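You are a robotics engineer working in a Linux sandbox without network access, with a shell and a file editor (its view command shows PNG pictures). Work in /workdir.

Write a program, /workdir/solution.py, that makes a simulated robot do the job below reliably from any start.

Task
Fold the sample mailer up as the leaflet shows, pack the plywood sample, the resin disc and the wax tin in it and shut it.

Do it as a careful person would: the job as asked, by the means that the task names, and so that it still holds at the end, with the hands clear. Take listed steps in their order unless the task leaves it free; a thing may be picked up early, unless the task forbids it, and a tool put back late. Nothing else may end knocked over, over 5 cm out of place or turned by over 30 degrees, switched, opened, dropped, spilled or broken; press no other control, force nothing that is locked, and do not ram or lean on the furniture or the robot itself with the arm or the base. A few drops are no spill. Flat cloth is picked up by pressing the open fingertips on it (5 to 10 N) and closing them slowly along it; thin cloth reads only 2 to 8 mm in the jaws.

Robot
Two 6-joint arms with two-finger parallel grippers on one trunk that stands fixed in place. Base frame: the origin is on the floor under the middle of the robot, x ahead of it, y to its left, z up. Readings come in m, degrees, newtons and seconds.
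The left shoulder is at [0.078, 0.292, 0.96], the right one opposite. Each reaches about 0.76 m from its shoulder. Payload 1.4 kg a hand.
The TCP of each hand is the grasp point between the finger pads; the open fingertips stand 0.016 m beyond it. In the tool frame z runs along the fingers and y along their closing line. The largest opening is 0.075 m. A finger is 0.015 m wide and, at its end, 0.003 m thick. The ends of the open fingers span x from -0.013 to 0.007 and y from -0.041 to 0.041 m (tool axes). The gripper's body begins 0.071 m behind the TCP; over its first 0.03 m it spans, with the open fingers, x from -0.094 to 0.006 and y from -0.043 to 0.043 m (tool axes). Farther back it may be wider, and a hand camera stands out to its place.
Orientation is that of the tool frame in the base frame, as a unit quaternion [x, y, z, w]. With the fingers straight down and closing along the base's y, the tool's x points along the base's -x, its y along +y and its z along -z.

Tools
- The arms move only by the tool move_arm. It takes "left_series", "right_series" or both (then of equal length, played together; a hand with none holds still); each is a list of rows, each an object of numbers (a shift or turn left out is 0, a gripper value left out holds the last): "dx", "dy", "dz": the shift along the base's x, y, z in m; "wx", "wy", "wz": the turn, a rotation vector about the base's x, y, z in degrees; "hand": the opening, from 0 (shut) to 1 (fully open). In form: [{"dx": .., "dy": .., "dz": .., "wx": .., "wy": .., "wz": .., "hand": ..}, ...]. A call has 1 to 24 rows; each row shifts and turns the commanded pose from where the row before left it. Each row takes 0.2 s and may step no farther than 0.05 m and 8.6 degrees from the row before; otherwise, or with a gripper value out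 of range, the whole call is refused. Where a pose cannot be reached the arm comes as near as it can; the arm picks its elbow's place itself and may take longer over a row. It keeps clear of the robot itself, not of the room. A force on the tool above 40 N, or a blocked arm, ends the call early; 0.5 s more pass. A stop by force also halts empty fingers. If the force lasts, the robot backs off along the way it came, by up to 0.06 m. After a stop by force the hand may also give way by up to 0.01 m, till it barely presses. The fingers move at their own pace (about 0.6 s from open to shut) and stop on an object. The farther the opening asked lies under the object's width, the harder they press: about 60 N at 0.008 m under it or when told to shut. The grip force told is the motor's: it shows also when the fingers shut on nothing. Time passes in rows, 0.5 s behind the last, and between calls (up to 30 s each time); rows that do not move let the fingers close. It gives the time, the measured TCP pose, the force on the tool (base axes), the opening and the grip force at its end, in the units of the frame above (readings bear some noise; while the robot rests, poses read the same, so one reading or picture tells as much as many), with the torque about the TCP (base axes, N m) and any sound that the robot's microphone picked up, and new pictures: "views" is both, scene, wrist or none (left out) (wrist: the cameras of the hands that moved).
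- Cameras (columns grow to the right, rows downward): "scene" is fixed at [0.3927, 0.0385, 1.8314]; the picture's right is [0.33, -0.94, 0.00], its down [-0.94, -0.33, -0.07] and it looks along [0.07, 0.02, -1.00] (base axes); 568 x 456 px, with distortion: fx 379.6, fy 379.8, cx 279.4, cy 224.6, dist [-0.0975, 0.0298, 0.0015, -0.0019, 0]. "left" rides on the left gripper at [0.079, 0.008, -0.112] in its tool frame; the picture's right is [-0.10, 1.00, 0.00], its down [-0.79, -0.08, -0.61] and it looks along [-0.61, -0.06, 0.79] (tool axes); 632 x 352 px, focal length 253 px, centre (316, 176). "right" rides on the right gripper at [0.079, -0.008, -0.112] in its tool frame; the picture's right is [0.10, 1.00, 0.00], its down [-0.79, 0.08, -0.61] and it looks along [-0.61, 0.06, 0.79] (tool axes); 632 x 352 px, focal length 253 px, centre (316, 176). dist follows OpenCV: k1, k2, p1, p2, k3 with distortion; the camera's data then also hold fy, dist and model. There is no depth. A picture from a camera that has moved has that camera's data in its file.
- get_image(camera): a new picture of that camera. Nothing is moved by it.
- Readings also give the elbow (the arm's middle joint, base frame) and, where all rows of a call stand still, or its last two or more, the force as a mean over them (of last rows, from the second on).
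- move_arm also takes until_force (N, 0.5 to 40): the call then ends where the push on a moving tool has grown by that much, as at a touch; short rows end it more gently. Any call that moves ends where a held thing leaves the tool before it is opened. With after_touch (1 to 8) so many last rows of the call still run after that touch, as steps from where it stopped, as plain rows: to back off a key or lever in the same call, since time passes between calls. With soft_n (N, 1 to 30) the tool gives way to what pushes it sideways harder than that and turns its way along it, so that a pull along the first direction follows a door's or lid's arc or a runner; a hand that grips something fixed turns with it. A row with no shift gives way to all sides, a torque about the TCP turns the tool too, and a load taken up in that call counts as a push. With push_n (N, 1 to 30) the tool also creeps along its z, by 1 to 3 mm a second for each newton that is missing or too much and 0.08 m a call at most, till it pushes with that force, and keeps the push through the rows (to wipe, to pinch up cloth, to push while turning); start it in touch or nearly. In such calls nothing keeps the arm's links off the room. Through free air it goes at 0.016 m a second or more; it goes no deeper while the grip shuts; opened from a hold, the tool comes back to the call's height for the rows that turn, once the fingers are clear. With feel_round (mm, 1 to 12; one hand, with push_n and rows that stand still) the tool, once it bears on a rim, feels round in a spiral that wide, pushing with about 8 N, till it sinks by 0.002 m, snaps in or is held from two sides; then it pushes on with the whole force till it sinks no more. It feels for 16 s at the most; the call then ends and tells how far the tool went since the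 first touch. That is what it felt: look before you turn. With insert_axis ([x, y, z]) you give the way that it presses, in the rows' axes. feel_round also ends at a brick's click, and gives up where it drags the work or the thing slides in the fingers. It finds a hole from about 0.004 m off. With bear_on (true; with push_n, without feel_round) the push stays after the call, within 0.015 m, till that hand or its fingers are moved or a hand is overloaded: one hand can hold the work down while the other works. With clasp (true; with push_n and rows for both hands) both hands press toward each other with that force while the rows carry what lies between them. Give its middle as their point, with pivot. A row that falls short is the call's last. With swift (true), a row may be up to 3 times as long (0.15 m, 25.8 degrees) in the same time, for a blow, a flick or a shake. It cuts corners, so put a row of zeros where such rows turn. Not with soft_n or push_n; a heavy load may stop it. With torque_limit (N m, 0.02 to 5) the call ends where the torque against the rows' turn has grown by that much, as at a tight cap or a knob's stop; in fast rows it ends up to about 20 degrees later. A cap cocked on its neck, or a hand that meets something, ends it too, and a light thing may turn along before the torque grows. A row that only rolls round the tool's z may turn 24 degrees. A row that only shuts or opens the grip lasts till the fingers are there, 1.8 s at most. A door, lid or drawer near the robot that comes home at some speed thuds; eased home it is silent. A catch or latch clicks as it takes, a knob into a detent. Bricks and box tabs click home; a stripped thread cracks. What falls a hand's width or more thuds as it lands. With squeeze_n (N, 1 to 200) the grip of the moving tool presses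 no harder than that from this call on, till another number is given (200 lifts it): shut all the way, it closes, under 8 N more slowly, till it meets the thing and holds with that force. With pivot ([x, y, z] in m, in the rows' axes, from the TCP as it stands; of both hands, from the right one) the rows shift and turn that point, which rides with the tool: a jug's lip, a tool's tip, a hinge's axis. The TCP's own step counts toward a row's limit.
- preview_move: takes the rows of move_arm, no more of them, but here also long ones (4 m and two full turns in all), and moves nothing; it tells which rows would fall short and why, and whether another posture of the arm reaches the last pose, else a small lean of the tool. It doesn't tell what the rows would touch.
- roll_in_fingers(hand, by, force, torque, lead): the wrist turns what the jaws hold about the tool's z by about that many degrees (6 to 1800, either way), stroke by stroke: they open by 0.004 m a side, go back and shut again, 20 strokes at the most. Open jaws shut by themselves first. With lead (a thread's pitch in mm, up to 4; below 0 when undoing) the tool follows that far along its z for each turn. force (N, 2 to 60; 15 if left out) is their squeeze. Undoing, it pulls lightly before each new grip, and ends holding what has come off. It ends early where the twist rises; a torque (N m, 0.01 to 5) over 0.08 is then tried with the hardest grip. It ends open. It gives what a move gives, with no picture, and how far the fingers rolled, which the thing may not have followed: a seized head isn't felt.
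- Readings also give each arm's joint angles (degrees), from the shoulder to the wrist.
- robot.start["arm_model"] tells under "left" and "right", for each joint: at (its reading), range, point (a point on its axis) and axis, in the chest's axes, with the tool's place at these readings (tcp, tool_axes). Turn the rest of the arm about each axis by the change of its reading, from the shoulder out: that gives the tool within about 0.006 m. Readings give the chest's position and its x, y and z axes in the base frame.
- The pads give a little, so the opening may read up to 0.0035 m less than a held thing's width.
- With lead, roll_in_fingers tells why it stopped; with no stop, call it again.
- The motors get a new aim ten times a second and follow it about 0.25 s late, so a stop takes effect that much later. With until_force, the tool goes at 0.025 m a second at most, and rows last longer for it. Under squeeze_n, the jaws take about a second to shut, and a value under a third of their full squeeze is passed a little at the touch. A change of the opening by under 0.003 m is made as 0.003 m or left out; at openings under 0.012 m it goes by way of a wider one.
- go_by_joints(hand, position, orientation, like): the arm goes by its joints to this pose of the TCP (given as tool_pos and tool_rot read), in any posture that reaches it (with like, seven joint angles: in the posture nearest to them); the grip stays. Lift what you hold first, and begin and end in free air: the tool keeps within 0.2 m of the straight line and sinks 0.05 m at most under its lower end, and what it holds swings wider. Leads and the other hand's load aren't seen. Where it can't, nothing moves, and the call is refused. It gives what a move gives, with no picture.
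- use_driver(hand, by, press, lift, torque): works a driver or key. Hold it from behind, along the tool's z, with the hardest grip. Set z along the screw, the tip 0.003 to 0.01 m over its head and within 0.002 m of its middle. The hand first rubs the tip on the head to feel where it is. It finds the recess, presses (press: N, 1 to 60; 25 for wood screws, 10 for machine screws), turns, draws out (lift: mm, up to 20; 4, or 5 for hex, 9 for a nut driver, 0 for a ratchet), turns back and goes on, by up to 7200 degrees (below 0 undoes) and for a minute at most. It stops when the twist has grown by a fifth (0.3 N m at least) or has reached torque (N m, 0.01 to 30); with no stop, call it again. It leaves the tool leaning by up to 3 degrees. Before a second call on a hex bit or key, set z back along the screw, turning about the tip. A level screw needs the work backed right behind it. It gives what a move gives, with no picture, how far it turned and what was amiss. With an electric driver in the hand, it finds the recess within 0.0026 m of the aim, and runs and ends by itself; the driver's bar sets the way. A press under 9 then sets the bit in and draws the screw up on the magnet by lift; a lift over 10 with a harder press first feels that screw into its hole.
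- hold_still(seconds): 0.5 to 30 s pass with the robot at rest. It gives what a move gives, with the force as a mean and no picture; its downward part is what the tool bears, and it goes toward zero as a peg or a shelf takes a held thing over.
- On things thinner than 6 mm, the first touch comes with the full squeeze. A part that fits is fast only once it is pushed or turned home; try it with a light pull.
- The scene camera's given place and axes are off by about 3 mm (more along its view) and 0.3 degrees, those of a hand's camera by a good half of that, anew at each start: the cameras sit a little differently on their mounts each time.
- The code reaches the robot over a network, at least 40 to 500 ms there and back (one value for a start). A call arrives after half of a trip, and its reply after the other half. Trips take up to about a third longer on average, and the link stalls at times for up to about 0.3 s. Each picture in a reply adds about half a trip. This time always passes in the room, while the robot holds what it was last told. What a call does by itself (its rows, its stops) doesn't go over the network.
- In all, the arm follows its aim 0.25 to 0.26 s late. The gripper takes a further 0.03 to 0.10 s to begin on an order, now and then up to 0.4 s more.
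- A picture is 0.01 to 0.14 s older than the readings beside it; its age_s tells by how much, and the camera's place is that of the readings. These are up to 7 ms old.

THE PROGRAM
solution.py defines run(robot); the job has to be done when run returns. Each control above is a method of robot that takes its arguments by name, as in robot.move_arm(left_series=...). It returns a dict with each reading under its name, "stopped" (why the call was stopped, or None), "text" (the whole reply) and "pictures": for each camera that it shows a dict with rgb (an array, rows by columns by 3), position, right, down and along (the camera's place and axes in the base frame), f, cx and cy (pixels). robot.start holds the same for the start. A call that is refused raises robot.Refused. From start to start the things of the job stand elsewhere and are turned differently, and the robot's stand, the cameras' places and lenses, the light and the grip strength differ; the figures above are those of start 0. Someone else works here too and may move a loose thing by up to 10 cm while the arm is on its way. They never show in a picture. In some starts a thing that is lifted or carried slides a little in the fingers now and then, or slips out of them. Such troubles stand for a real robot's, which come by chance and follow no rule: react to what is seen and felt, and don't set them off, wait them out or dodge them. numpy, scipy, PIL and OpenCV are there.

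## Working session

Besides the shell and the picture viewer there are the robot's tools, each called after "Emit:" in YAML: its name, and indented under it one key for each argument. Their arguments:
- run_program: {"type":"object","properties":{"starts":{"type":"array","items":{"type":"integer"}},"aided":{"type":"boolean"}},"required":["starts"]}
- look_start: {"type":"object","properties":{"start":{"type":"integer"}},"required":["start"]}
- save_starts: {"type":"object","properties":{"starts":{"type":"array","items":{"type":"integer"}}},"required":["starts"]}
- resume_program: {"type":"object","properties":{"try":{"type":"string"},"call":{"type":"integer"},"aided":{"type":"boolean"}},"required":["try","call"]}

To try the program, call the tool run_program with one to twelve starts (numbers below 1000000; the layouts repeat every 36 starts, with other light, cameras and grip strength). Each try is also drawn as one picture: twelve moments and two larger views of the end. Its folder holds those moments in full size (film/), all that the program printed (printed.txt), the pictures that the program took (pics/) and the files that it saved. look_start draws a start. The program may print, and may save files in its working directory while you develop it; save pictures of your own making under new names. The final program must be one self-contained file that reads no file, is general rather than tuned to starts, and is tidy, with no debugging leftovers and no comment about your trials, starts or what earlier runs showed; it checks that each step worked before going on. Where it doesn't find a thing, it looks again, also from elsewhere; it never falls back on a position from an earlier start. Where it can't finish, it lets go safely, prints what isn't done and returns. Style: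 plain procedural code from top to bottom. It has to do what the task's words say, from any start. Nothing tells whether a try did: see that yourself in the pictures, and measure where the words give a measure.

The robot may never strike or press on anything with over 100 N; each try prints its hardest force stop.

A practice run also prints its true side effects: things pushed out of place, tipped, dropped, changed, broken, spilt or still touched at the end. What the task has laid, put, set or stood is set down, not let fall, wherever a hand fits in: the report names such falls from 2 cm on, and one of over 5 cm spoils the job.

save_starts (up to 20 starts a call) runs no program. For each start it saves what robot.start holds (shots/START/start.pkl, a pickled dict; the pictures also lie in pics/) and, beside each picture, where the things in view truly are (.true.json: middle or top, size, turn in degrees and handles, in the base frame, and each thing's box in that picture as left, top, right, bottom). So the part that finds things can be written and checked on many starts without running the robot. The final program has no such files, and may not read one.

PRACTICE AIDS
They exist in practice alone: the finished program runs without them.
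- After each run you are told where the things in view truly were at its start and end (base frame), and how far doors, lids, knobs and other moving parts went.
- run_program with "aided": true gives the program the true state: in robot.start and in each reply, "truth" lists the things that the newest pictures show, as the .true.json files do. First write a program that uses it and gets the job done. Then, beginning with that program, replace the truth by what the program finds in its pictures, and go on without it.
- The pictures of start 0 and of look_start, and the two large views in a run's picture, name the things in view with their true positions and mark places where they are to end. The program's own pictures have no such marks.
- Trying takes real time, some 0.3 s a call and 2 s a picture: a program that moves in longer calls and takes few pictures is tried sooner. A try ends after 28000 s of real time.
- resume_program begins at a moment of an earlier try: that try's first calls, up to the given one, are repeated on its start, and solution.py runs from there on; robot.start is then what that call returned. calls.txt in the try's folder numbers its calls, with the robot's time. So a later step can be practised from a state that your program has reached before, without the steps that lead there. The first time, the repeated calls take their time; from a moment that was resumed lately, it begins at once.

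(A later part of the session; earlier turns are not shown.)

```bash
cd /workdir && cat src/c_move.py src/z_debug.py
```

```text
# ---------------------------------------------------------------- moving
# A pose is (TCP position, tool axes, opening), truly, in the base frame.

def take(reply):
    S["reply"] = reply
    S["clicks"] = S.get("clicks", 0) + reply["text"].count("click")
    return reply


def command_for(hand, position, tool):
    """The pose to ask for so that the hand truly gets to this one."""
    q = inverse(hand, position, tool)
    return forward(hand, q - S["x"][OFFSETS[hand]])[:2]


def aimed(hand):
    """The true pose that the hand was last sent to."""
    position, tool, opening = S["sent"][hand]
    return (*forward(hand, inverse(hand, position, tool) + S["x"][OFFSETS[hand]])[:2], opening)


def margin(hand, pose):
    """Degrees left to the nearest joint limit at this pose."""
    q = inverse(hand, pose[0], pose[1]) - S["x"][OFFSETS[hand]]
    return min((q - RANGE[:, 0]).min(), (RANGE[:, 1] - q).min())


def move(speed=150.0, **paths):
    """Takes one hand or both through their lists of poses, in step."""
    options = {key: paths.pop(key) for key in list(paths) if key not in HANDS}
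    rows = {hand: [] for hand in paths}
    for k in range(max(len(path) for path in paths.values())):
        legs, count = {}, 1.0
        for hand, path in paths.items():
            position, tool, opening = path[min(k, len(path) - 1)]
            position, tool = command_for(hand, position, tool)
            shift, spin = position - S["sent"][hand][0], turn_between(S["sent"][hand][1], tool)
            count = max(count, np.linalg.norm(shift) / (0.2 * speed), np.linalg.norm(spin) / 8.4)
            legs[hand], S["sent"][hand] = (shift, spin, opening), (position, tool, opening)
        count = int(np.ceil(count - 1e-6))
        for hand, (shift, spin, opening) in legs.items():
            values = [*(shift / count / 1000), *(spin / count), min(1.0, opening / 75)]
            rows[hand] += [dict(zip(("dx", "dy", "dz", "wx", "wy", "wz", "hand"), map(float, values)))] * count
    for first in range(0, max(len(series) for series in rows.values()), 24):
        reply = take(S["robot"].move_arm(**{hand + "_series": series[first:first + 24]
                                            for hand, series in rows.items()}, **options))
        if reply["stopped"] or "out of reach" in reply["text"]:
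            for hand in HANDS:
                S["sent"][hand] = (*read_pose(hand), S["sent"][hand][2])
            return False
    return True


def shifted(pose, shift):
    return pose[0] + shift, pose[1], pose[2]


def press(hand, force, stiffness=6.0):
    """Lowers a hand in small steps till it bears on something with this force."""
    top = aimed(hand)
    depth = 0.0
    while depth < 26:
        missing = force - S["reply"][hand + "_force"][2]
        if missing < -4 or missing < 2 and true_arm(hand)[0][2] > top[0][2] - depth + 0.8:
            return
        depth += np.clip(missing / stiffness, 1.0, 3.5)
        if not go(hand, shifted(top, [0, 0, -depth]), speed=40):
            break
    raise Trouble(f"the {hand} hand finds nothing firm to press on")


def held(heading, lean=0.0, toward=0.0):
    """Tool axes: the camera looks along heading, and the hand leans from upright towards a direction."""
    return turn([-lean * sin(toward), lean * cos(toward), 0]) @ turn([0, 0, heading]) @ DOWN


def at(hand, tip, tool, opening=0.0, finger=0):
    """A pose given in the mailer's frame as for the right hand, mirrored for the left.

    tip is the place of the middle between the fingertips, or, with finger, of the pad's end on that side."""
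    position = np.array(tip, float) - tool @ (TIP + [0, finger * opening / 2, 0])
    if hand == "left":
        position, tool = position * [-1, 1, 1], np.diag([-1.0, 1, 1]) @ tool @ np.diag([1.0, -1, 1])
    r, origin = mailer_frame()
    return origin + r @ position, r @ tool, opening


def local(hand, pose, finger=0):
    """Where the fingertip is in this pose, in the terms of at()."""
    r, origin = mailer_frame()
    side = -SIDE[hand]
    return r.T @ (pose[0] + pose[1] @ (TIP + [0, side * finger * pose[2] / 2, 0]) - origin) * [side, 1, 1]


def tip_of(hand, finger=0):
    return local(hand, (*true_arm(hand)[:2], S["reply"][hand + "_opening"] * 1000), finger)


def look(*names):
    """Takes new pictures and refines the state from them; returns the best share of outline that was matched."""
    best = 0.0
    for name in names:
        picture = S["robot"].get_image(camera=name)["pictures"][name]
        S["pictures"][name] = picture
        best = max(best, use_picture(name, picture))
    return best


def balls(hand, pose):
    """The hand and forearm as balls: centre and radius."""
    position, tool, _ = pose
    _, _, points, axes = forward(hand, inverse(hand, position, tool))
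    local = np.array([[-3, 0, 0, 14], [-14, 0, -40, 26], [-20, 22, -86, 30], [-20, -22, -86, 30], [-68, 22, -86, 30],
                      [-68, -22, -86, 30], [-44, 0, -130, 40], [30, 0, -125, 18], [78, 0, -120, 22]], float)
    links = [[*points[4], 45], [*(points[3] + points[4]) / 2, 45], [*(points[4] + 60 * SIDE[hand] * axes[4]), 36]]
    links += [[*(points[3] + (points[2] - points[3]) * k / 5), 45] for k in range(6)]
    return np.vstack([np.c_[position + local[:, :3] @ tool.T, local[:, 3]], links])


def apart(a, b):
    return (np.linalg.norm(a[:, None, :3] - b[:, :3], axis=2) - a[:, 3:] - b[:, 3]).min()


def reachable(hand, pose):
    """Whether the arm gets to this pose with its joints off their limits and its wrist off the chest."""
    if margin(hand, pose) < 5:
        return False
    wrist = balls(hand, pose)[:12]
    beyond = np.maximum(0, np.c_[wrist[:, 0] - 125, abs(wrist[:, 1]) - 400, abs(wrist[:, 2] - 890) - 30])
    return (np.linalg.norm(beyond, axis=1) - wrist[:, 3]).min() > 25




def go(hand, *poses, speed=150.0, **options):
    return move(speed, **{hand: list(poses)}, **options)


def finger_skin(opening):
    """Points on the surface of both fingers, in the tool frame."""
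    z = np.arange(14, -60, -1.5)
    back, thick = (np.interp(-z, (-14, 12, 60), values) for values in ((-5, -25.6, -60), (2.3, 6.4, 24)))
    return np.vstack([np.c_[back + (7 - back) * a, s * (opening / 2 + thick * b), z]
                      for a in (0, 0.33, 0.67, 1) for b in (0, 1) for s in (1, -1)])


def against(hand, panel, spot, angles, tool, gap=0.0, opening=0.0, finger=0, level=False):
    """The pose in which a finger just touches a panel's outer face, its tip opposite a spot of the flat blank.

    As in at(), all is given as for the right hand. With level, the finger is not put lower than the spot."""
    r, shift = panel_frames(angles)[panel]
    away = -r[:, 2]
    if level and away[2] < 0:
        away = away * [1, 1, 0] / np.hypot(*away[:2])
    skin, ray = finger_skin(opening), r.T @ away
    skin = [*spot, 0] + (skin[finger * skin[:, 1] >= 0] - TIP - [0, finger * opening / 2, 0]) @ (r.T @ tool).T
    backs = -skin[:, 2] / ray[2]
    corners = cv2.convexHull(PANELS[panel][3][:, :2].astype(np.float32))[:, 0]
    runs, offsets = np.roll(corners, -1, 0) - corners, (skin + backs[:, None] * ray)[:, None, :2] - corners
    inside = (runs[:, 0] * offsets[..., 1] - runs[:, 1] * offsets[..., 0] >= 0).all(1)
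    return at(hand, r @ [*spot, 0] + shift + away * (backs[inside].max(initial=0) + gap), tool, opening, finger)


def hold(hand, spot, tool, force=22):
    """Presses the card down at a spot, and keeps pressing while the other hand works."""
    go(hand, at(hand, (*spot, 70), tool), at(hand, (*spot, 6), tool))
    press(hand, force)


def let_go(hand, rise=50.0):
    go(hand, shifted(aimed(hand), [0, 0, rise]))


def follow(hand, poses, lead=(0, 0, 0), speed=120):
    """Takes a hand through these poses against a load: each aim leads its pose by what the hand trailed before.

    Returns False, at once, where the hand is blocked."""
    lead = np.array(lead, float)
    for pose in poses:
        arrived = go(hand, shifted(pose, lead), speed=speed) or "left the tool" in S["reply"]["text"]
        miss = pose[0] - true_arm(hand)[0]
        if S.get('talk'): snap('scene'); say(f'miss {miss} lead {lead}', hand)
        if not arrived or miss[2] < -7:
            return False
        lead = np.clip(lead + 0.8 * miss, [-28, -28, -7], [28, 28, 10])
    return True
# ==== development only
import pickle, copy, time, os
np.set_printoptions(precision=1, suppress=True, linewidth=220)
LOG=[]; MOVES=[]; T0=time.time()
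SHORT={'front wall':'front','back wall':'back','lid':'lid','tuck flap':'flap'}
for _h in HANDS:
    SHORT.update({_h+' '+a:_h+' '+b for a,b in (('front ear','front ear'),('back ear','back ear'),('lid wing','wing'),('outer wall','outer'),('wall top','top'),('inner wall','inner'))})
def abbr(n): return ''.join(w[0] for w in n.split()).upper() if ' ' in n else n
def truth_of(r):
    T={t['name']:t for t in (r.get('truth') or [])}
    return T,{SHORT[k[14:]]:t['now'] for k,t in T.items() if k[14:] in SHORT}
def say(tag,*hands,**kw):
    r=S['reply']; T,A=truth_of(r); m=T.get('sample mailer')
    print(f"#{S.get('n',0)} {r['time']:.0f}s/{time.time()-T0:.0f} {tag}",*[f"{h[0].upper()} {tip_of(h,kw.get('finger',0))} F{np.array(r[h+'_force'])} o{r[h+'_opening']*1000:.0f}" for h in hands],
          ' '.join(f"{abbr(k)}={A[k]:.1f}" for k in CREASES if k in A and abs(A[k])>=0.3), (f"M{np.array(m['centre'])*1000} {m['yaw']:.0f} t{m['tilt']}" if m else ''),flush=True)
def est(tag=''):
    sd=np.sqrt(np.diag(S['cov']))[FOLDS]
    print('   est',tag,S['x'][POSE],' '.join(f"{abbr(k)}={a:.0f}~{s:.0f}" for (k,a),s in zip(folds().items(),sd) if abs(a)>=2),flush=True)
_take=take
def take(reply):
    S['n']=S.get('n',0)+1
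    extra=[x for x in reply['text'].split('\n') if x and not x.startswith(('left_','right_','time','chest','stops so far')) and 'joints allow' not in x]
    if any('as much as was asked' in x for x in extra): pass
    elif extra or reply['stopped']: print('   !!',S['n'],[x[:260] for x in extra] or reply['stopped'],flush=True)
    MOVES.append((S['n'],copy.deepcopy(S['sent']),{k:v for k,v in reply.items() if k!='pictures'},S['x'].copy()))
    return _take(reply)
_use=use_picture
def use_picture(name,picture):
    S['n']=S.get('n',0)+1
    before=(S['x'].copy(),S['cov'].copy(),dict(S['grey']))
    share=_use(name,picture)
    LOG.append(dict(n=S['n'],name=name,picture=picture,reply={k:v for k,v in S['reply'].items() if k!='pictures'},before=before,x=S['x'].copy(),share=share))
    if share<0.7: print('   pic',S['n'],name,round(share,2))
    return share
def checkpoint():
    pickle.dump({k:v for k,v in S.items() if k!='robot'},open(f"state_{S['n']}.pkl",'wb')); print('   checkpoint',S['n'],flush=True)
def restore(robot,path):
    S.update(pickle.load(open(path,'rb'))); S['robot']=robot; S['reply']=dict(S['reply'],**{k:v for k,v in robot.start.items() if k!='pictures'}) if 'left_tool_pos' in robot.start else S['reply']
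def aided_start(robot):
    start_state(); S.update(robot=robot,reply=robot.start,pictures={},n=0)
    S['sent']={h:(*read_pose(h),75.0) for h in HANDS}
    m=truth_of(robot.start)[0]['sample mailer']
    for j,v in enumerate([m['centre'][0]*1000,m['centre'][1]*1000,m['yaw']]): reset(j,v,0.6)
def snap(*names):
    for n in names:
        r=S['robot'].get_image(camera=n); S['n']+=1
        if 'truth' in r: S['reply']=dict(S['reply'],truth=r['truth'])
def run(robot):
    try: experiment(robot)
    finally: pickle.dump(LOG,open('log.pkl','wb')); pickle.dump(MOVES,open('moves.pkl','wb'))
def sync():
    """aided: take mailer pose and folds from the truth"""
    T,A=truth_of(S['reply']); m=T.get('sample mailer')
    if m:
        for j,v in enumerate([m['centre'][0]*1000,m['centre'][1]*1000,m['yaw']]): reset(j,v,0.6)
    expect(A,0.5)
def rewind(robot,run,state,n):
    """state of an earlier checkpoint, with the commands and estimate of call n of that run"""
    restore(robot,f'/workdir/runs/{state}')
    m=[m for m in pickle.load(open(f'/workdir/runs/{run}/moves.pkl','rb')) if m[0]<=n][-1]
    S['sent'],S['x'],S['n']=m[1],m[3],n
    if 'left_tool_pos' not in robot.start or robot.start['time']==0: S['reply']=m[2]
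def tab(hand,tag):
    snap('scene'); A=truth_of(S['reply'])[1]; o,t,i=[A.get(hand+' '+k,np.nan) for k in('outer','top','inner')]; r=S['reply']
    print(f"#{S['n']} {tag} O={o:.1f} T={t:.1f} I={i:.1f} tab x={98.2+58*cos(o)+6.9*cos(o+t)+59.2*cos(o+t+i):.2f} z={1.3+58*sin(o)+6.9*sin(o+t)+59.2*sin(o+t+i):.2f} open {r[hand+'_opening']*1000:.1f} grip {r[hand+'_grip_force']:.0f} F{np.array(r[hand+'_force'])} tip {tip_of(hand)}",flush=True)
```

```bash
cd /workdir && cat src/d_find.py src/e_arrange.py
```

```text
# ---------------------------------------------------------------- finding things on the table

PLY, DISC, TIN = "plywood sample", "resin disc", "wax tin"
SIZE = {PLY: (45, 70), DISC: (44, 44), TIN: (48, 48)}
SEEN_AT = {PLY: 18, DISC: 9, TIN: 16}
CELL = 4.0
XS, YS = np.arange(0, 930, CELL), np.arange(-660, 661, CELL)


def filled(shape, polygons):
    """A mask of polygons that are given in rows and columns."""
    mask = np.zeros(shape, np.uint8)
    for polygon in polygons:
        cv2.fillPoly(mask, [np.round(polygon[:, 1::-1] * 8).astype(np.int32)], 1, shift=3)
    return mask


def shadow_of_mailer(cam, yaw, height=0.0):
    """The mailer's panels as the camera sees them against a level plane, counted from the mailer's origin."""
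    origin, r = mailer_frame()[1], turn([0, 0, yaw])
    eye, polygons = cam["place"] - origin, []
    for (a, b), (_, _, _, corners) in zip(panel_frames(folds()).values(), PANELS.values()):
        points = (corners @ a.T + b) @ r.T
        polygons.append(eye + (points - eye) * (eye[2] - height) / np.maximum(eye[2] - points[:, 2:], 15))
    return polygons


def find_mailer(view):
    """Searches the whole table for the mailer's outline and sets its pose; returns how well it fits, up to 1."""
    logs = from_above(view, XS, YS)
    evidence = np.nan_to_num(2 * card_map(view, logs) - 1)
    evidence[(XS < S.get("edge", 0))[:, None] | np.zeros(len(YS), bool)] = 0
    evidence, best = np.pad(evidence, 70), (-1.0,)
    for yaw in range(-180, 180, 4):
        inside = filled((141, 141), [polygon / CELL + 70 for polygon in shadow_of_mailer(view["cam"], yaw)])
        ring = cv2.dilate(inside, np.ones((11, 11))) - inside
        score = cv2.matchTemplate(evidence, np.float32(inside / inside.sum() - ring / ring.sum()), cv2.TM_CCORR) / 2
        i, j = np.unravel_index(score.argmax(), score.shape)
        best = max(best, (score[i, j], XS[i], YS[j], yaw))
    for index, spread in enumerate((6, 6, 3)):
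        reset(index, best[1 + index], spread)
    return best[0]


def find_table_edge(views):
    """The x of the table's front edge: where the table's grey gives way to the floor and the robot's base."""
    xs, ys, votes = np.arange(130, 420, 2.0), np.arange(-440, 441, CELL), 0
    for view in views:
        logs = from_above(view, xs, ys)
        red = hues(view, logs)[0]
        grey = abs(red) < 0.11
        level = np.median(logs[..., 1][grey & (xs > 330)[:, None]])
        votes += np.where(grey & (abs(logs[..., 1] - level) < 0.45), 1, np.where(red < 0.32, -1, 0)).sum(1)
    return xs[np.cumsum(votes).argmin()]


def find_leaflet(view):
    """A mask of the table where the leaflet stands."""
    logs = from_above(view, XS, YS)
    red, far = hues(view, logs)[0], (XS > 500)[:, None]
    level = np.median(logs[..., 1][(abs(red) < 0.11) & (abs(XS - 480) < 90)[:, None] & (abs(YS) < 400)])
    white = cv2.morphologyEx(np.uint8(far & (logs[..., 1] > level + 0.35) & (red < 0.25)), cv2.MORPH_OPEN, np.ones((3, 3)))
    count, labels, stats, _ = cv2.connectedComponentsWithStats(cv2.dilate(white, np.ones((5, 5))))
    if count < 2 or stats[1:, 4].max() < 600:
        return np.zeros(white.shape, np.uint8)
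    cells = np.argwhere((labels == 1 + stats[1:, 4].argmax()) & (white > 0))
    return filled(white.shape, [cv2.convexHull(cells.astype(np.int32))[:, 0].astype(float)])


def footprint(item, yaw):
    """The item's outline about its middle."""
    width, length = SIZE[item]
    if item == PLY:
        points = np.array([[-1, -1], [1, -1], [1, 1], [-1, 1]]) * [width / 2, length / 2]
    else:
        points = np.array([[cos(a), sin(a)] for a in range(0, 360, 15)]) * width / 2
    return points @ turn([0, 0, yaw])[:2, :2].T


def item_map(item, view, logs, step):
    """1 where the colour is the item's, else 0."""
    red, green = hues(view, logs)
    if item == TIN:
        return np.clip((green - 0.15) / 0.3, 0, 1) * (logs[..., 1] > 3.6)
    if item == DISC:
        return np.clip((-green - 0.22) / 0.15, 0, 1) * (red > 0.5) * (logs[..., 0] > 3.9)
    light = np.nan_to_num(logs[..., 1], nan=np.nanmedian(logs[..., 1]))
    around = cv2.medianBlur(np.uint8(np.clip(80 * (light - 2.5), 0, 255)), int(70 / step) * 2 + 1) / 80 + 2.5
    return np.clip((light - around - 0.08) / 0.14, 0, 1) * (red > 0.25) * (green > -0.3)


def find_item(item, view, near=None, step=3.0):
    """Where an item lies in this view: how well it fits, up to 1, and its x, y and yaw."""
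    if near is None:
        xs, ys = np.arange(120, 820, step), np.arange(-620, 620, step)
    else:
        xs, ys = (np.arange(middle - 170, middle + 170, step) for middle in near[:2])
    logs = from_above(view, xs, ys, SEEN_AT[item])
    if np.isfinite(logs).mean() < 0.01:
        return 0.0, np.zeros(3)
    evidence = np.nan_to_num(item_map(item, view, logs, step)).astype(np.float32)
    half, best = int(56 / step), (-1.0,)
    for yaw in range(-90, 90, 3) if item == PLY else [0]:
        inside = filled((2 * half + 1,) * 2, [footprint(item, yaw) * (1 - step / 45) / step + half])
        ring = cv2.dilate(inside, cv2.getStructuringElement(cv2.MORPH_ELLIPSE, (int(10 / step) * 2 + 1,) * 2)) - inside
        score = cv2.filter2D(evidence, -1, np.float32(inside / inside.sum() - ring / ring.sum()))
        i, j = np.unravel_index(score.argmax(), score.shape)
        best = max(best, (score[i, j], xs[i], ys[j], yaw))
    return best[0], np.array(best[1:], float)


# ---------------------------------------------------------------- arranging the table

HAND_FOR = {PLY: "right", DISC: "right", TIN: "left"}
PACKING_LEAN = {PLY: 30, DISC: 0, TIN: 0}
GRASP_HEIGHT = 7.0
MIDDLE = 45j
FRICTION_RADIUS = 135.0


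def pose_at(place, height, tool, opening=0.0):
    """The pose with the fingertips at this height over a place of the table."""
    return np.array([*place[:2], TABLE + height]) - tool @ TIP, tool, opening


def bearing_of(hand, place):
    return np.degrees(np.arctan2(place[1] - 300 * SIDE[hand], place[0] - 60))


def aside(hand, x=300, y=390):
    return pose_at((x, y * SIDE[hand]), 200, held(-75 * SIDE[hand], 8, 180), 75)


def way_to(hand, pose, height):
    """Up to a height, across with the wrist turning the way it can, and down to the pose."""
    start, end = (shifted(p, [0, 0, max(0, TABLE + height - (p[0] + p[1] @ TIP)[2])]) for p in (aimed(hand), pose))
    tool = forward(hand, (inverse(hand, *start[:2]) + inverse(hand, *end[:2])) / 2)[1]
    return [start, ((start[0] + end[0]) / 2, tool, start[2]), end, pose]


def travel(hand, pose, height=70, speed=200):
    return go(hand, *way_to(hand, pose, height), speed=speed)


def shoot(name):
    return view_of(name, S["robot"].get_image(camera=name)["pictures"][name])


def sweep_views():
    """Views of the whole table by all cameras, with the hands out of the way, and again from other places."""
    for x, y in ((300, 390), (260, 520), (450, 330), (250, 230)):
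        move(250, **{hand: way_to(hand, aside(hand, x, y), 200) for hand in HANDS})
        yield [shoot(name) for name in ("scene", *HANDS)]


def search_mailer():
    for views in sweep_views():
        before = S["x"].copy(), S["cov"].copy()
        if find_mailer(views[0]) > 0.3 and look("scene") > 0.6:
            return views
        S["x"], S["cov"] = before
    raise Trouble("the mailer is not to be seen")


def search_items(items):
    missing = list(items)
    for views in sweep_views():
        for item in list(missing):
            score, place = max((find_item(item, view) for view in views), key=lambda found: found[0])
            if score > 0.45:
                S["items"][item] = place
                missing.remove(item)
        if not missing:
            return
    raise Trouble(f"the {missing[0]} is not to be seen")


def survey():
    """Finds the mailer, the table's edge, the leaflet and the samples, and learns how the wrists truly stand."""
    views = search_mailer()
    S["leaflet"] = find_leaflet(views[0])
    middle = mailer_frame()[1] + mailer_frame()[0] @ [0, MIDDLE.imag, 0]
    for height, out, turned in ((130, 170, 0), (70, 160, 35)):
        paths = {}
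        for hand in HANDS:
            place = np.array([np.clip(middle[0] - 110 + 2 * turned, 260, 430), np.clip(middle[1], -60, 110) + out * SIDE[hand]])
            heading = np.degrees(np.arctan2(*(middle[:2] - place)[::-1]))
            paths[hand] = [pose_at(place, height, held(np.clip(heading, -85, 85), 8, 180), 75)]
        move(250, **paths)
        look(*HANDS)
    S["edge"] = find_table_edge(next(sweep_views()))
    search_items(SIZE)


def free_room(without=None):
    """For each cell of the table, the distance to the leaflet or the nearest sample."""
    taken = S["leaflet"] | filled(S["leaflet"].shape, [(footprint(item, yaw) + [x - XS[0], y - YS[0]]) / CELL
                                                       for item, (x, y, yaw) in S["items"].items() if item != without])
    return cv2.distanceTransform(1 - taken, cv2.DIST_L2, 5) * CELL


def room_at(room, places):
    """The free room at places that are given as complex numbers."""
    return room[np.clip(np.round((places.real - XS[0]) / CELL).astype(int), 0, len(XS) - 1),
                np.clip(np.round((places.imag - YS[0]) / CELL).astype(int), 0, len(YS) - 1)]


def grasp_for(item, place, leans):
    """The heading and lean with which the hand can take or put the item at this place, or None."""
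    hand, room = HAND_FOR[item], free_room(item)
    bearing = bearing_of(hand, place)
    if item == PLY:
        headings = sorted((place[2] + 90, place[2] - 90), key=lambda heading: abs(wrap(heading - bearing)))
    else:
        headings = [bearing - SIDE[hand] * angle for angle in (60, 30, 0, 90, -30, -60)]
    for least in (14, 4):
        for lean in leans:
            for heading in headings:
                tool = held(heading, lean, heading + 180)
                fingers = complex(*place[:2]) + np.array([37j, -37j]) * np.exp(1j * np.radians(heading))
                if room_at(room, fingers).min() > least and all(
                        reachable(hand, pose_at(place, height, tool)) for height in (0, 65)):
                    return heading, lean
    return None


def draw_near(item):
    """Hooks the fingers behind an item that lies too far away, and draws it towards the shoulder."""
    hand, place = HAND_FOR[item], S["items"][item]
    bearing = bearing_of(hand, place)
    tool, outward = held(bearing, 48, bearing + 180), np.array([cos(bearing), sin(bearing), 0])
    if margin(hand, pose_at(place + 62 * outward, 6, tool)) < 0:
        raise Trouble(f"the {item} lies out of reach")
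    travel(hand, pose_at(place + 62 * outward, 7, tool, 30), 50)
    go(hand, pose_at(place - 90 * outward, 7, tool, 30), speed=80)
    go(hand, pose_at(place - 75 * outward, 70, tool, 30))
    S["items"][item] = place - 125 * outward


def holds(item):
    return -6 < S["reply"][HAND_FOR[item] + "_opening"] * 1000 - SIZE[item][0] < 4


def pick(item, leans):
    """Takes an item off the table; returns the lean of the grasp, or None where no grasp of these leans reaches it."""
    hand, opening = HAND_FOR[item], SIZE[item][0] + 26
    for _ in range(6):
        grasp = grasp_for(item, S["items"][item], leans)
        if grasp is None:
            return None
        tool = held(grasp[0], grasp[1], grasp[0] + 180)
        travel(hand, pose_at(S["items"][item], 60, tool, opening), S.get("clear", 70))
        score, place = find_item(item, shoot(hand), S["items"][item], 1.5)
        say(f'see {item} {score:.2f} {place} was {S["items"][item]} grasp {grasp}')
        if score < 0.4:
            search_items([item])
            continue
        moved, S["items"][item] = place - S["items"][item], place
        twist = wrap(2 * moved[2]) / 2
        if np.hypot(*moved[:2]) > 22 or abs(twist) > 15:
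            continue
        tool = turn([0, 0, twist]) @ tool
        if go(hand, pose_at(place, 32, tool, opening), pose_at(place, GRASP_HEIGHT, tool, opening), speed=90):
            go(hand, pose_at(place, GRASP_HEIGHT, tool), squeeze_n=25)
            go(hand, pose_at(place, 36, tool), speed=90)
            say(f'lifted {item}', hand)
            if holds(item):
                return grasp[1]
        go(hand, pose_at(place, GRASP_HEIGHT + 4, tool, opening), pose_at(place, 60, tool, opening), squeeze_n=200)
    raise Trouble(f"the {item} cannot be picked up")


def release(item, play):
    """Lowers the item till it stands, and opens the fingers by so much."""
    hand = HAND_FOR[item]
    press(hand, 6, 3)
    go(hand, (*aimed(hand)[:2], SIZE[item][0] + play), squeeze_n=200)


def park(item):
    """Puts an item aside, clear of the folding, and turned so that it is easy to pack."""
    hand = HAND_FOR[item]
    for _ in range(5):
        lean = pick(item, (PACKING_LEAN[item], 15, 0, 30, 40))
        if lean is None:
            draw_near(item)
            continue
        room, first = free_room(item), max(S["edge"] + 70, 300)
        r, origin = mailer_frame()
        blank = (EDGE @ r.T + origin)[:, :2]
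        for place in [(x, y * SIDE[hand], 90) for y in (410, 470) for x in np.arange(first, 540, 20)]:
            grasp = grasp_for(item, place, [lean])
            if (room_at(room, np.array(complex(*place[:2]))) > 80 and np.linalg.norm(blank - place[:2], axis=1).min() > 55
                    and grasp and grasp_for(item, place, [PACKING_LEAN[item]])):
                break
        else:
            place, grasp = S["items"][item], None
        tool = held(grasp[0], lean, grasp[0] + 180) if grasp else aimed(hand)[1]
        travel(hand, pose_at(place, GRASP_HEIGHT + 5, tool), 36, 150)
        if holds(item):
            release(item, 20)
            let_go(hand, 55)
            S["items"][item] = np.array(place, float)
            say(f'parked {item} {place}', hand)
            return
        go(hand, (*aimed(hand)[:2], 75), squeeze_n=200)
        search_items([item])
    raise Trouble(f"the {item} cannot be put aside")


def edge_pushes():
    """All pushes on the flat blank's rim, as complex numbers counted from its middle.

    Returns the rim, and for each push the finger's place, the outward direction there, the blank's shift and turn
    for each mm of the finger's way, and the length of that way."""
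    room = cv2.distanceTransform(1 - filled((600, 600), [panel[3] + 300 for panel in PANELS.values()]), cv2.DIST_L2, 5)
    free = room[tuple(np.round(EDGE + 18 * EDGE_NORMAL + 300).astype(int).T[:2])] > 16
    points, outward = EDGE @ [1, 1j, 0] - MIDDLE, EDGE_NORMAL @ [1, 1j, 0]
    straight = (np.roll(outward, 2) / np.roll(outward, -2)).real > 0.85
    chosen, slant, length = (grid.ravel() for grid in np.meshgrid(
        np.flatnonzero(free & straight)[::4], (-16, 0, 16), (12, 25, 42, 65, 95, 130, 175, 230)))
    force = -outward[chosen] * np.exp(1j * np.radians(slant))
    spin = (points[chosen].conj() * force).imag / FRICTION_RADIUS ** 2 + 1e-9
    speed = abs(force + 1j * spin * points[chosen])
    return points[free][::6], points[chosen] + 4 * outward[chosen], outward[chosen], force / speed, spin / speed, length


RIM, PUSH_AT, PUSH_OUT, PUSH_SHIFT, PUSH_SPIN, PUSH_LENGTH = edge_pushes()


def pushed(middle, facing, shares):
    """The blank's middle and facing after these shares of each push, and the finger's place."""
    spin = np.exp(1j * PUSH_SPIN * PUSH_LENGTH * np.array(shares)[:, None])
    middles = middle + facing * PUSH_SHIFT * (spin - 1) / (1j * PUSH_SPIN)
    return middles, facing * spin, middles + facing * spin * PUSH_AT


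def rate_pushes(middle, facing, goal, room):
    """The blank's middle and facing after each push, and how far it then is from the goal; infinite if unsafe."""
    middles, facings, fingers = pushed(middle, facing, (0, 0.25, 0.5, 0.75, 1))
    fingers[0] += 12 * facing * PUSH_OUT
    gaps = room_at(room, middles[..., None] + facings[..., None] * RIM).min(2)
    arm = fingers - 60 - 300j * np.sign(fingers[2].imag)
    outward = (np.diff(fingers, axis=0) / arm[1:]).real * abs(arm[1:]) / abs(np.diff(fingers, axis=0))
    safe = ((gaps.min(0) >= min(14, gaps[0, 0])) & (middles.real.min(0) > S["edge"] + 75)
            & (fingers.real.min(0) > max(S["edge"] + 16, 235)) & (room_at(room, fingers).min(0) > 45)
            & (abs(arm[1:]) < 530 - 100 * outward).all(0) & (abs(arm) < 640).all(0))
    away = np.hypot(abs((middles[-1] - goal).real + 0.6j * (middles[-1] - goal).imag), 220 * np.angle(facings[-1] * 1j))
    return middles[-1], facings[-1], np.where(safe, away, np.inf)


def push_tool(hand, track):
    """An attitude in which the fingertips trail the wrist all along this track, so that they cannot dig in."""
    way = (track[-1] - track[0]) / abs(track[-1] - track[0])
    arm = track.mean() - 60 - 300j * SIDE[hand]
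    runs = np.gradient(track) / abs(np.gradient(track))
    for back in (0, 14, 28, 40):
        lean = 24 * way - back * arm / abs(arm)
        for heading in sorted(-SIDE[hand] * np.array([25, 70, 115]), key=lambda a: abs(wrap(a - np.angle(way, deg=True)))):
            tool = held(heading, min(abs(lean), 48), np.angle(lean, deg=True))
            trail = ((tool @ [-44, 0, -180]) @ [1, 1j, 0] / runs).real
            if trail.min() > 35 and all(reachable(hand, pose_at((z.real, z.imag), height, tool))
                                        for z in track[[0, len(track) // 2, -1]] for height in (0, 60)):
                return tool
    return None


def plan_push(goal):
    """The push that, with the best one after it, takes the blank nearest to its goal."""
    r, origin = mailer_frame()
    facing, room = complex(*r[:2, 0]), free_room()
    middle = complex(*origin[:2]) + facing * MIDDLE
    middles, facings, first = rate_pushes(middle, facing, goal, room)
    order = np.argsort(first)[:np.isfinite(first).sum()]
    order = np.r_[order[:50], order[50:650:6]]
    costs = [0.25 * first[k] + min(first[k], rate_pushes(middles[k], facings[k], goal, room)[2].min() + 5) for k in order]
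    for k in order[np.argsort(costs)]:
        middles, facings, fingers = pushed(middle, facing, np.linspace(0, 1, int(PUSH_LENGTH[k] / 45) + 2))
        track = np.r_[fingers[0, k] + 12 * facing * PUSH_OUT[k], fingers[:, k]]
        hand = "left" if track.mean().imag > 0 else "right"
        tool = push_tool(hand, track)
        if tool is not None:
            end = middles[-1, k] - facings[-1, k] * MIDDLE
            return hand, tool, np.c_[track.real, track.imag], (end.real, end.imag, np.angle(facings[-1, k], deg=True))
    raise Trouble("the hands cannot get at the blank")


def slide_blank():
    """Pushes the flat blank round by its rim till it lies before the robot with the lid away."""
    goal = np.array([max(325, S["edge"] + 96), 0, -90])
    for _ in range(24):
        off = S["x"][POSE] - goal
        if abs(off[0]) < 9 and abs(off[1]) < 20 and abs(wrap(off[2])) < 3:
            S["x"][2] = wrap(S["x"][2])
            return
        hand, tool, track, end = plan_push(complex(*goal[:2]) - 1j * MIDDLE)
        paths = {hand: way_to(hand, pose_at(track[0], 7, tool), 60)}
        if abs(aimed(OTHER[hand])[0][1]) < 380:
            go(OTHER[hand], aside(OTHER[hand]), speed=250)
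        move(200, **paths)
        press(hand, 7, 3)
        level, lead = (aimed(hand)[0] + tool @ TIP)[2] - TABLE, np.zeros(2)
        say(f'touch level {level:.1f} track {track[0]} {track[-1]}', hand)
        for place in track[2:]:
            if not go(hand, pose_at(place + lead, level, tool), speed=110):
                break
            miss = pose_at(place, level, tool)[0] - true_arm(hand)[0]
            lead = np.clip(lead + 0.8 * miss[:2], -15, 15)
            level += np.clip((S["reply"][hand + "_force"][2] - 7) / 4, -1.5, 3)
            say(f'  miss {miss} level {level:.1f}', hand)
        go(hand, shifted((*true_arm(hand)[:2], 0.0), [0, 0, 60]))
        S["x"][POSE] = end
        may_have_slid(12, 6)
        if not look("scene"):
            search_mailer()
        look(hand)
        say(f'planned {np.array(end)}'); est()
    raise Trouble("the blank will not go to its place")
```

```bash
cd /workdir && cat src/f_fold.py src/h_shut.py
```

```text
# ---------------------------------------------------------------- folding

def wait(seconds):
    take(S["robot"].hold_still(seconds=seconds))


def poke(hand, name, y, tool, lift, enough):
    """Gets a flat panel to stand off the table, by a push on its edge and a quick lift through the given places."""
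    def pad(x, z):
        return at(hand, (x, y, z), tool, 60, -1)

    edge = 135.5 if name == "wing" else 219.0
    go(hand, pad(edge + 8, 45))
    look(hand)
    for push in (18, 20, 22, 24):
        go(hand, pad(edge + 7, 5))
        press(hand, 10, 4)
        level = tip_of(hand, -1)[2]
        go(hand, pad(edge + 6, level), pad(edge - 4, level), pad(edge - push, level - 1.2), speed=40)
        say(f'push {push} level {level:.1f}', hand, finger=-1)
        go(hand, *[pad(x - push, z + level) for x, z in lift], speed=250)
        wait(2)
        say('up', hand, finger=-1)
        go(hand, pad(edge, lift[-1][1]), pad(edge + 12, 45))
        expect({hand + " " + name: 16}, 12)
        if name == "top":
            expect({hand + " outer": 2, hand + " inner": 2}, 3)
        may_have_slid(1.5, 0.7)
        look(hand)
        say('free', hand, finger=-1); est()
        if free_edge(hand, "wing" if name == "wing" else "inner", edge)[2] > enough:
            return
    raise Trouble(f"the {hand} {name} did not come up")


def free_edge(hand, panel, x):
    """Where the point of a panel is now that lay at this x when flat."""
    r, shift = panel_frames(own_folds(hand))["right " + panel]
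    return r @ [x, 160 if panel == "wing" else 0, 0] + shift


def lid_tool(angle):
    return held(*[np.interp(angle, [0, 40, 75, 110, 146], values) for values in
                  ([65, 62, 85, 130, 170], [52, 52, 48, 42, 35], [-25, -27, -10, 10, 20])])


def lift_by_wing(hand, crease, angle):
    """Slides a finger under the raised wing to its root, and bends the blank up about a crease that is held down."""
    tool = held(80, 54, -12)

    def root(lift, x=80):
        return at(hand, turn([lift, 0, 0]) @ [x, 165 - crease, 0] + [0, crease, 0], tool)

    go(hand, at(hand, (150, 165, 60), tool), at(hand, (146, 165, 5), tool))
    go(hand, at(hand, (89, 165, 5), tool), speed=60)
    say('wedged', hand)
    go(hand, root(5, 84), *map(root, np.linspace(12, angle, 7)), speed=120)
    wait(3)
    snap('scene'); say('lifted', hand)
    go(hand, *map(root, np.linspace(angle, 22, 6)[1:]))
    go(hand, root(18, 150))


def own_folds(hand, **changes):
    """The creases' angles with this hand's end of the box taken as the right one."""
    angles = {name.replace(hand, "right"): angle for name, angle in folds().items() if OTHER[hand] not in name}
    return {**angles, **{name if name in PANELS else "right " + name.replace("_", " "): angle
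                         for name, angle in changes.items()}}


def ear_tool(name, angle):
    if name == "front ear":
        return held(45, 33, -10)
    return held(*[np.interp(angle, [0, 45, 90, 120, 155], values) for values in
                  ([45, 45, 45, 48, 55], [43, 41, 42, 42, 42], [-15, -18, -55, -80, -92])])


def fold_ear(hand, name):
    """Sweeps an ear round till it nearly lies on its wall, so that it springs back to square."""
    def pose(angle, gap=0.0):
        return against(hand, "right " + name, (122, -64 if name == "front ear" else 66),
                       own_folds(hand, **{name: angle}), ear_tool(name, angle), gap)

    r, _ = mailer_frame()
    outward = r @ [-SIDE[hand], 0, 0]
    start = folds()[hand + " " + name]
    go(hand, shifted(pose(start, 10), 50 * outward + [0, 0, 50]), pose(start, 10))
    say('before', hand)
    follow(hand, map(pose, (25, 50, 75, 100, 122, 142, 157, 160)))
    wait(3)
    say('held', hand)
    go(hand, *[pose(angle, 4) for angle in (135, 110, 85, 65)])
    go(hand, shifted(pose(65, 4), 50 * outward + [0, 0, 50]))
    expect({hand + " " + name: 92}, 8)


def push_front(hand, angles, seconds):
    """Bends the front wall in through these angles."""
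    tool = held(180, 38, 0)

    def pose(angle, gap=0.0):
        spot = (38, -46.5 - np.interp(angle, [28, 60, 90], [26, 38, 47]))
        return against(hand, "front", spot, own_folds(hand, front=angle), tool, gap, level=True)

    start = folds()["front"]
    go(hand, shifted(pose(start, 12), [0, 0, 50]), pose(start, 12))
    follow(hand, map(pose, angles), mailer_frame()[0] @ [0, 12 if start < 50 else 3, 0])
    wait(seconds)
    say('held', hand)
    go(hand, *[pose(angle, 4) for angle in (130, 110, 90, 70) if angle < angles[-1]])
    go(hand, at(hand, (100, -100, 90), tool))
    expect({"front": 81}, 4)


def push_back(hand, angles, seconds):
    """Bends the back wall in through these angles, by a push on the far corner of the flap."""
    def pose(angle, gap=0.0):
        bent = np.interp(angle, [start, start + 20], [0, 10 if start < 55 else 4])
        return against(hand, "flap", (64, 215), own_folds(hand, back=angle, lid=bent), lid_tool(angle), gap)

    start, outward = folds()["back"], mailer_frame()[0] @ [-SIDE[hand], 0, 0]
    go(hand, at(hand, (200, 60, 150), lid_tool(start)), shifted(pose(start, 14), 100 * outward), pose(start, 14))
    follow(hand, map(pose, angles))
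    wait(seconds)
    say('held', hand)
    go(hand, *[pose(angle, 4) for angle in (125, 105, 85, 65) if angle < angles[-1]])
    go(hand, shifted(pose(65, 4), 110 * outward))
    expect({"back": 79, "lid": 2}, 4)


def tilted(tilt, lean=30):
    """Jaws across a side wall, the hand tilted outward, and leaning to the front to keep clear of the lid."""
    return turn([0, tilt, 0]) @ held(90, lean, -90)


def crease_side(hand):
    """Stands a side's inner wall up by a push on its edge, and bends it far back, so that it stays square."""
    def pad(x, z, tilt):
        return at(hand, (x, -20, z), tilted(tilt, 26), 70, -1)

    poke(hand, "top", -20, tilted(6, 26), [(210, 30), (197, 62)], 9)
    x, _, z = free_edge(hand, "inner", 219)
    z = max(6, z - 8)
    go(hand, pad(x + 12, z, 20), pad(x - 3, z, 20))
    go(hand, pad(194, max(z, 26), 20), pad(181, 46, 20), pad(163, 56, 22))
    snap('scene'); say('up', hand, finger=-1)
    go(hand, pad(147, 47, 28), pad(129, 41, 32), pad(113, 31, 35), pad(107, 20, 35))
    wait(3)
    snap('scene'); say('over', hand, finger=-1)
    go(hand, pad(125, 36, 35), pad(150, 48, 28), pad(180, 45, 10))
    expect({hand + " top": 88, hand + " inner": 5, hand + " outer": 2}, 6)


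def raise_side(hand):
    """Lifts the outer wall by the standing inner wall, so that it stays off the table."""
    def grip(outer, opening=0.0):
        tilt = -0.1 * outer
        tip = 98.2 + 58 * cos(outer) + 36 * sin(tilt), -14, 1.3 + 58 * sin(outer) + 36 * cos(tilt)
        return at(hand, tip, tilted(tilt), opening)

    go(hand, grip(0, 44))
    go(hand, grip(0), squeeze_n=30)
    say('gripped', hand)
    go(hand, *map(grip, (15, 30, 45, 60, 76)))
    wait(2)
    snap('scene'); say('raised', hand)
    go(hand, *map(grip, (60, 45)))
    go(hand, grip(45, 50), squeeze_n=200)
    go(hand, at(hand, (135, -15, 125), tilted(0), 46), at(hand, (190, -15, 120), tilted(25), 46))
    expect({hand + " outer": 42, hand + " top": 66, hand + " inner": 0}, 8)


def roll_side(hand):
    """Takes the side's top between the jaws, rolls it over the ears and squeezes the tab into its slot."""
    def jaws(x, z, tilt, opening):
        return at(hand, (x, np.interp(z, [10, 38], [0, -8]) if tilt < 10 else -8 - tilt / 6, z),
                  tilted(tilt, 32 - tilt / 7), opening, -1)

    def across(x, opening, z=12):
        return at(hand, (x, 0, z), tilted(0, 32), opening)

    go(hand, jaws(215, 50, 52, 54), jaws(176, 18, 52, 54), jaws(150, 15, 52, 54))
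    snap('scene'); say('before', hand, finger=-1)
    if not follow(hand, [jaws(*values) for values in (
            (134, 28, 52, 54), (115, 43, 52, 54), (100, 48, 50, 54), (99, 48, 38, 54), (100, 44, 20, 52),
            (102, 38, 2, 48), (103, 24, 0, 44), (103, 12, 0, 40))]):
        raise Trouble('blocked')
    go(hand, across(89, 30))
    snap('scene'); say('narrowed', hand)
    go(hand, across(89, 0), squeeze_n=200)
    snap('scene'); say('squeezed', hand)
    seat(hand)


def seat(hand):
    def across(x, opening, z=12):
        return at(hand, (x, 0, z), tilted(0, 32), opening)

    clicks = S["clicks"]
    go(hand, across(94, 0))
    wall = tip_of(hand)[0]
    for _ in range(4):
        go(hand, across(wall, 18), across(wall, 18, 26))
        go(hand, across(wall, 0, 26), squeeze_n=2)
        tab(hand, 'light')
        go(hand, across(wall, 0, 11), speed=15)
        tab(hand, 'dragged')
        go(hand, across(wall, 18))
        tab(hand, 'open')
        if S["clicks"] > clicks:
            break
    go(hand, across(wall, 30), squeeze_n=200)
    go(hand, at(hand, (wall, -7, 78), tilted(0), 30), at(hand, (wall - 2, -7, 78), tilted(0)))
    go(hand, at(hand, (wall - 2, -7, 64), tilted(0)))
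    press(hand, 10, 4)
    snap('scene'); say('pressed', hand)
    go(hand, at(hand, (wall, -10, 90), tilted(0)), at(hand, (170, -10, 110), tilted(15)))
    expect({hand + " " + name: 90 for name in ("outer", "top", "inner")}, 3)
    expect({hand + " " + name: 90 for name in ("front ear", "back ear")}, 1)
    expect({"front": 88, "back": 87}, 2)


# ---------------------------------------------------------------- shutting

def grip_front(hand, x=48, lean=14, force=24):
    """Takes the front wall between the jaws and presses the box on the table."""
    tool = held(180, lean, 0)
    go(hand, at(hand, (x + 15, -60, 100), tool, 30), at(hand, (x + 8, -47.5, 72), tool, 30),
       at(hand, (x, -47.5, 38), tool, 30))
    go(hand, at(hand, (x, -47.5, 38), tool))
    press(hand, force, 5)
    say('front gripped', hand)


def free_front(hand):
    go(hand, shifted(aimed(hand), [0, 0, true_arm(hand)[0][2] - aimed(hand)[0][2]]))
    go(hand, (*aimed(hand)[:2], 30))
    let_go(hand, 55)


def fold_wing(hand):
    """Sweeps a wing forward with one finger, till the jaws can pinch it against the lid."""
    tool = held(180, 55, 0)
    r, shift = panel_frames(folds())["lid"]
    _, lid, z = r @ [0, 156, CARD / 2] + shift

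    def front_pad(x, y):
        return at(hand, (x, lid + y, z), tool, max(0, 14 - y), 1)

    go(hand, at(hand, (175, 20, 130), held(160, 50, 0)), at(hand, (160, lid + 30, z), held(165, 55, 0)), front_pad(117, 30))
    say('behind', hand, finger=1)
    follow(hand, [front_pad(*place) for place in ((117, -5), (113, -22), (102, -34), (86, -39), (70, -36), (60, -28))])
    go(hand, at(hand, (58, lid - 4, z), tool, 42))
    go(hand, at(hand, (58, lid - 4, z), tool, 10))
    wait(3)
    snap('scene'); say('pinched', hand)
    go(hand, at(hand, (58, lid - 4, z), tool, 42))
    go(hand, front_pad(66, -36), front_pad(110, -40), at(hand, (165, 0, 130), held(160, 50, 0), 54))
    expect({hand + " wing": 98}, 8)


def on_lid(panel, y, lid, flap, x=0.0, depth=0.0):
    """Where a point of the lid or the flap is at these angles; depth counts from the outer face inward."""
    r, shift = panel_frames({"back": np.interp(lid, [-6, 0, 9], [85, 89, 91]), "lid": lid, "flap": flap})[panel]
    return r @ [x, y, depth] + shift


def bend_flap(hand):
    """Grips the flap by its corner and turns it forward, while the lid is kept from coming along."""
    def grip(lid, flap, opening=0.0, out=0.0):
        tip = on_lid("flap", 219 + 0.5 * out, lid, flap, 58 + 0.87 * out, CARD / 2)
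        return at(hand, tip, turn([lid + flap - 2, 0, 0]) @ held(180, 58, 0), opening)

    lid = folds()["lid"]
    go(hand, at(hand, (150, 20, 190), held(165, 50, 0), 40), grip(lid, 0, 40, 50), grip(lid, 0, 40))
    go(hand, grip(lid, 0))
    say('flap gripped', hand)
    follow(hand, [grip(*angles) for angles in ((-3, 20), (-7, 42), (-11, 62), (-14, 82))])
    wait(3)
    snap('scene'); say('flap bent', hand)
    go(hand, grip(-12, 64), grip(-4, 48))
    go(hand, grip(-4, 48, 24))
    go(hand, grip(-4, 48, 24, 60))
    expect({"lid": -3, "flap": 47}, 6)


def hold_side(hand):
    """Presses on a side wall's top, from outside, clear of the lid."""
    tool = tilted(32, 12)
    go(hand, at(hand, (170, -20, 120), tool), at(hand, (108, 0, 84), tool), at(hand, (97, 0, 65), tool))
    press(hand, 22, 4)
    say('side held', hand)


def shut_lid(hand):
    """Pinches the flap's crease between the fingertips, leads the flap in behind the front wall and presses."""
    def tool(pitch):
        return turn([pitch, 0, 0]) @ held(180, 10, 0)

    def pinch(lid, flap, pitch, slack, gap=0.0):
        opening = min(52, 35 * sin(flap) / cos(lid - pitch) + 2 + slack) if flap > 90 else 52
        return at(hand, on_lid("flap", 194.3 + 35, lid, flap, 22, -gap), tool(pitch), opening, 1)

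    def push(lid, pitch, opening):
        return at(hand, on_lid("lid", 166, lid, 90, 22), tool(pitch), opening, -1)

    lid, flap = folds()["lid"], folds()["flap"]
    go(hand, at(hand, (110, 40, 200), held(170, 35, -45), 52), pinch(lid, flap, 14, 0, 14))
    follow(hand, [pinch(*values) for values in (
        (lid, flap, 12, 0), (4, 62, 10, 0), (8, 82, 8, 0), (10, 100, 6, 12), (11, 114, 5, 7), (13, 126, 5, 0),
        (24, 126, 12, 0), (35, 126, 19, 0), (45, 126, 25, 0), (54, 126, 30, 0), (62, 124, 33, 0))], speed=80)
    go(hand, push(68, 15, 44), push(74, 0, 50), speed=80)
    snap('scene'); say('in', hand)
    go(hand, push(82, 0, 50), push(88, 0, 50), speed=60)
    snap('scene'); say('down', hand)
    press(hand, 15, 4)
    wait(3)
    snap('scene'); say('pressed', hand)
    let_go(hand, 50)
```

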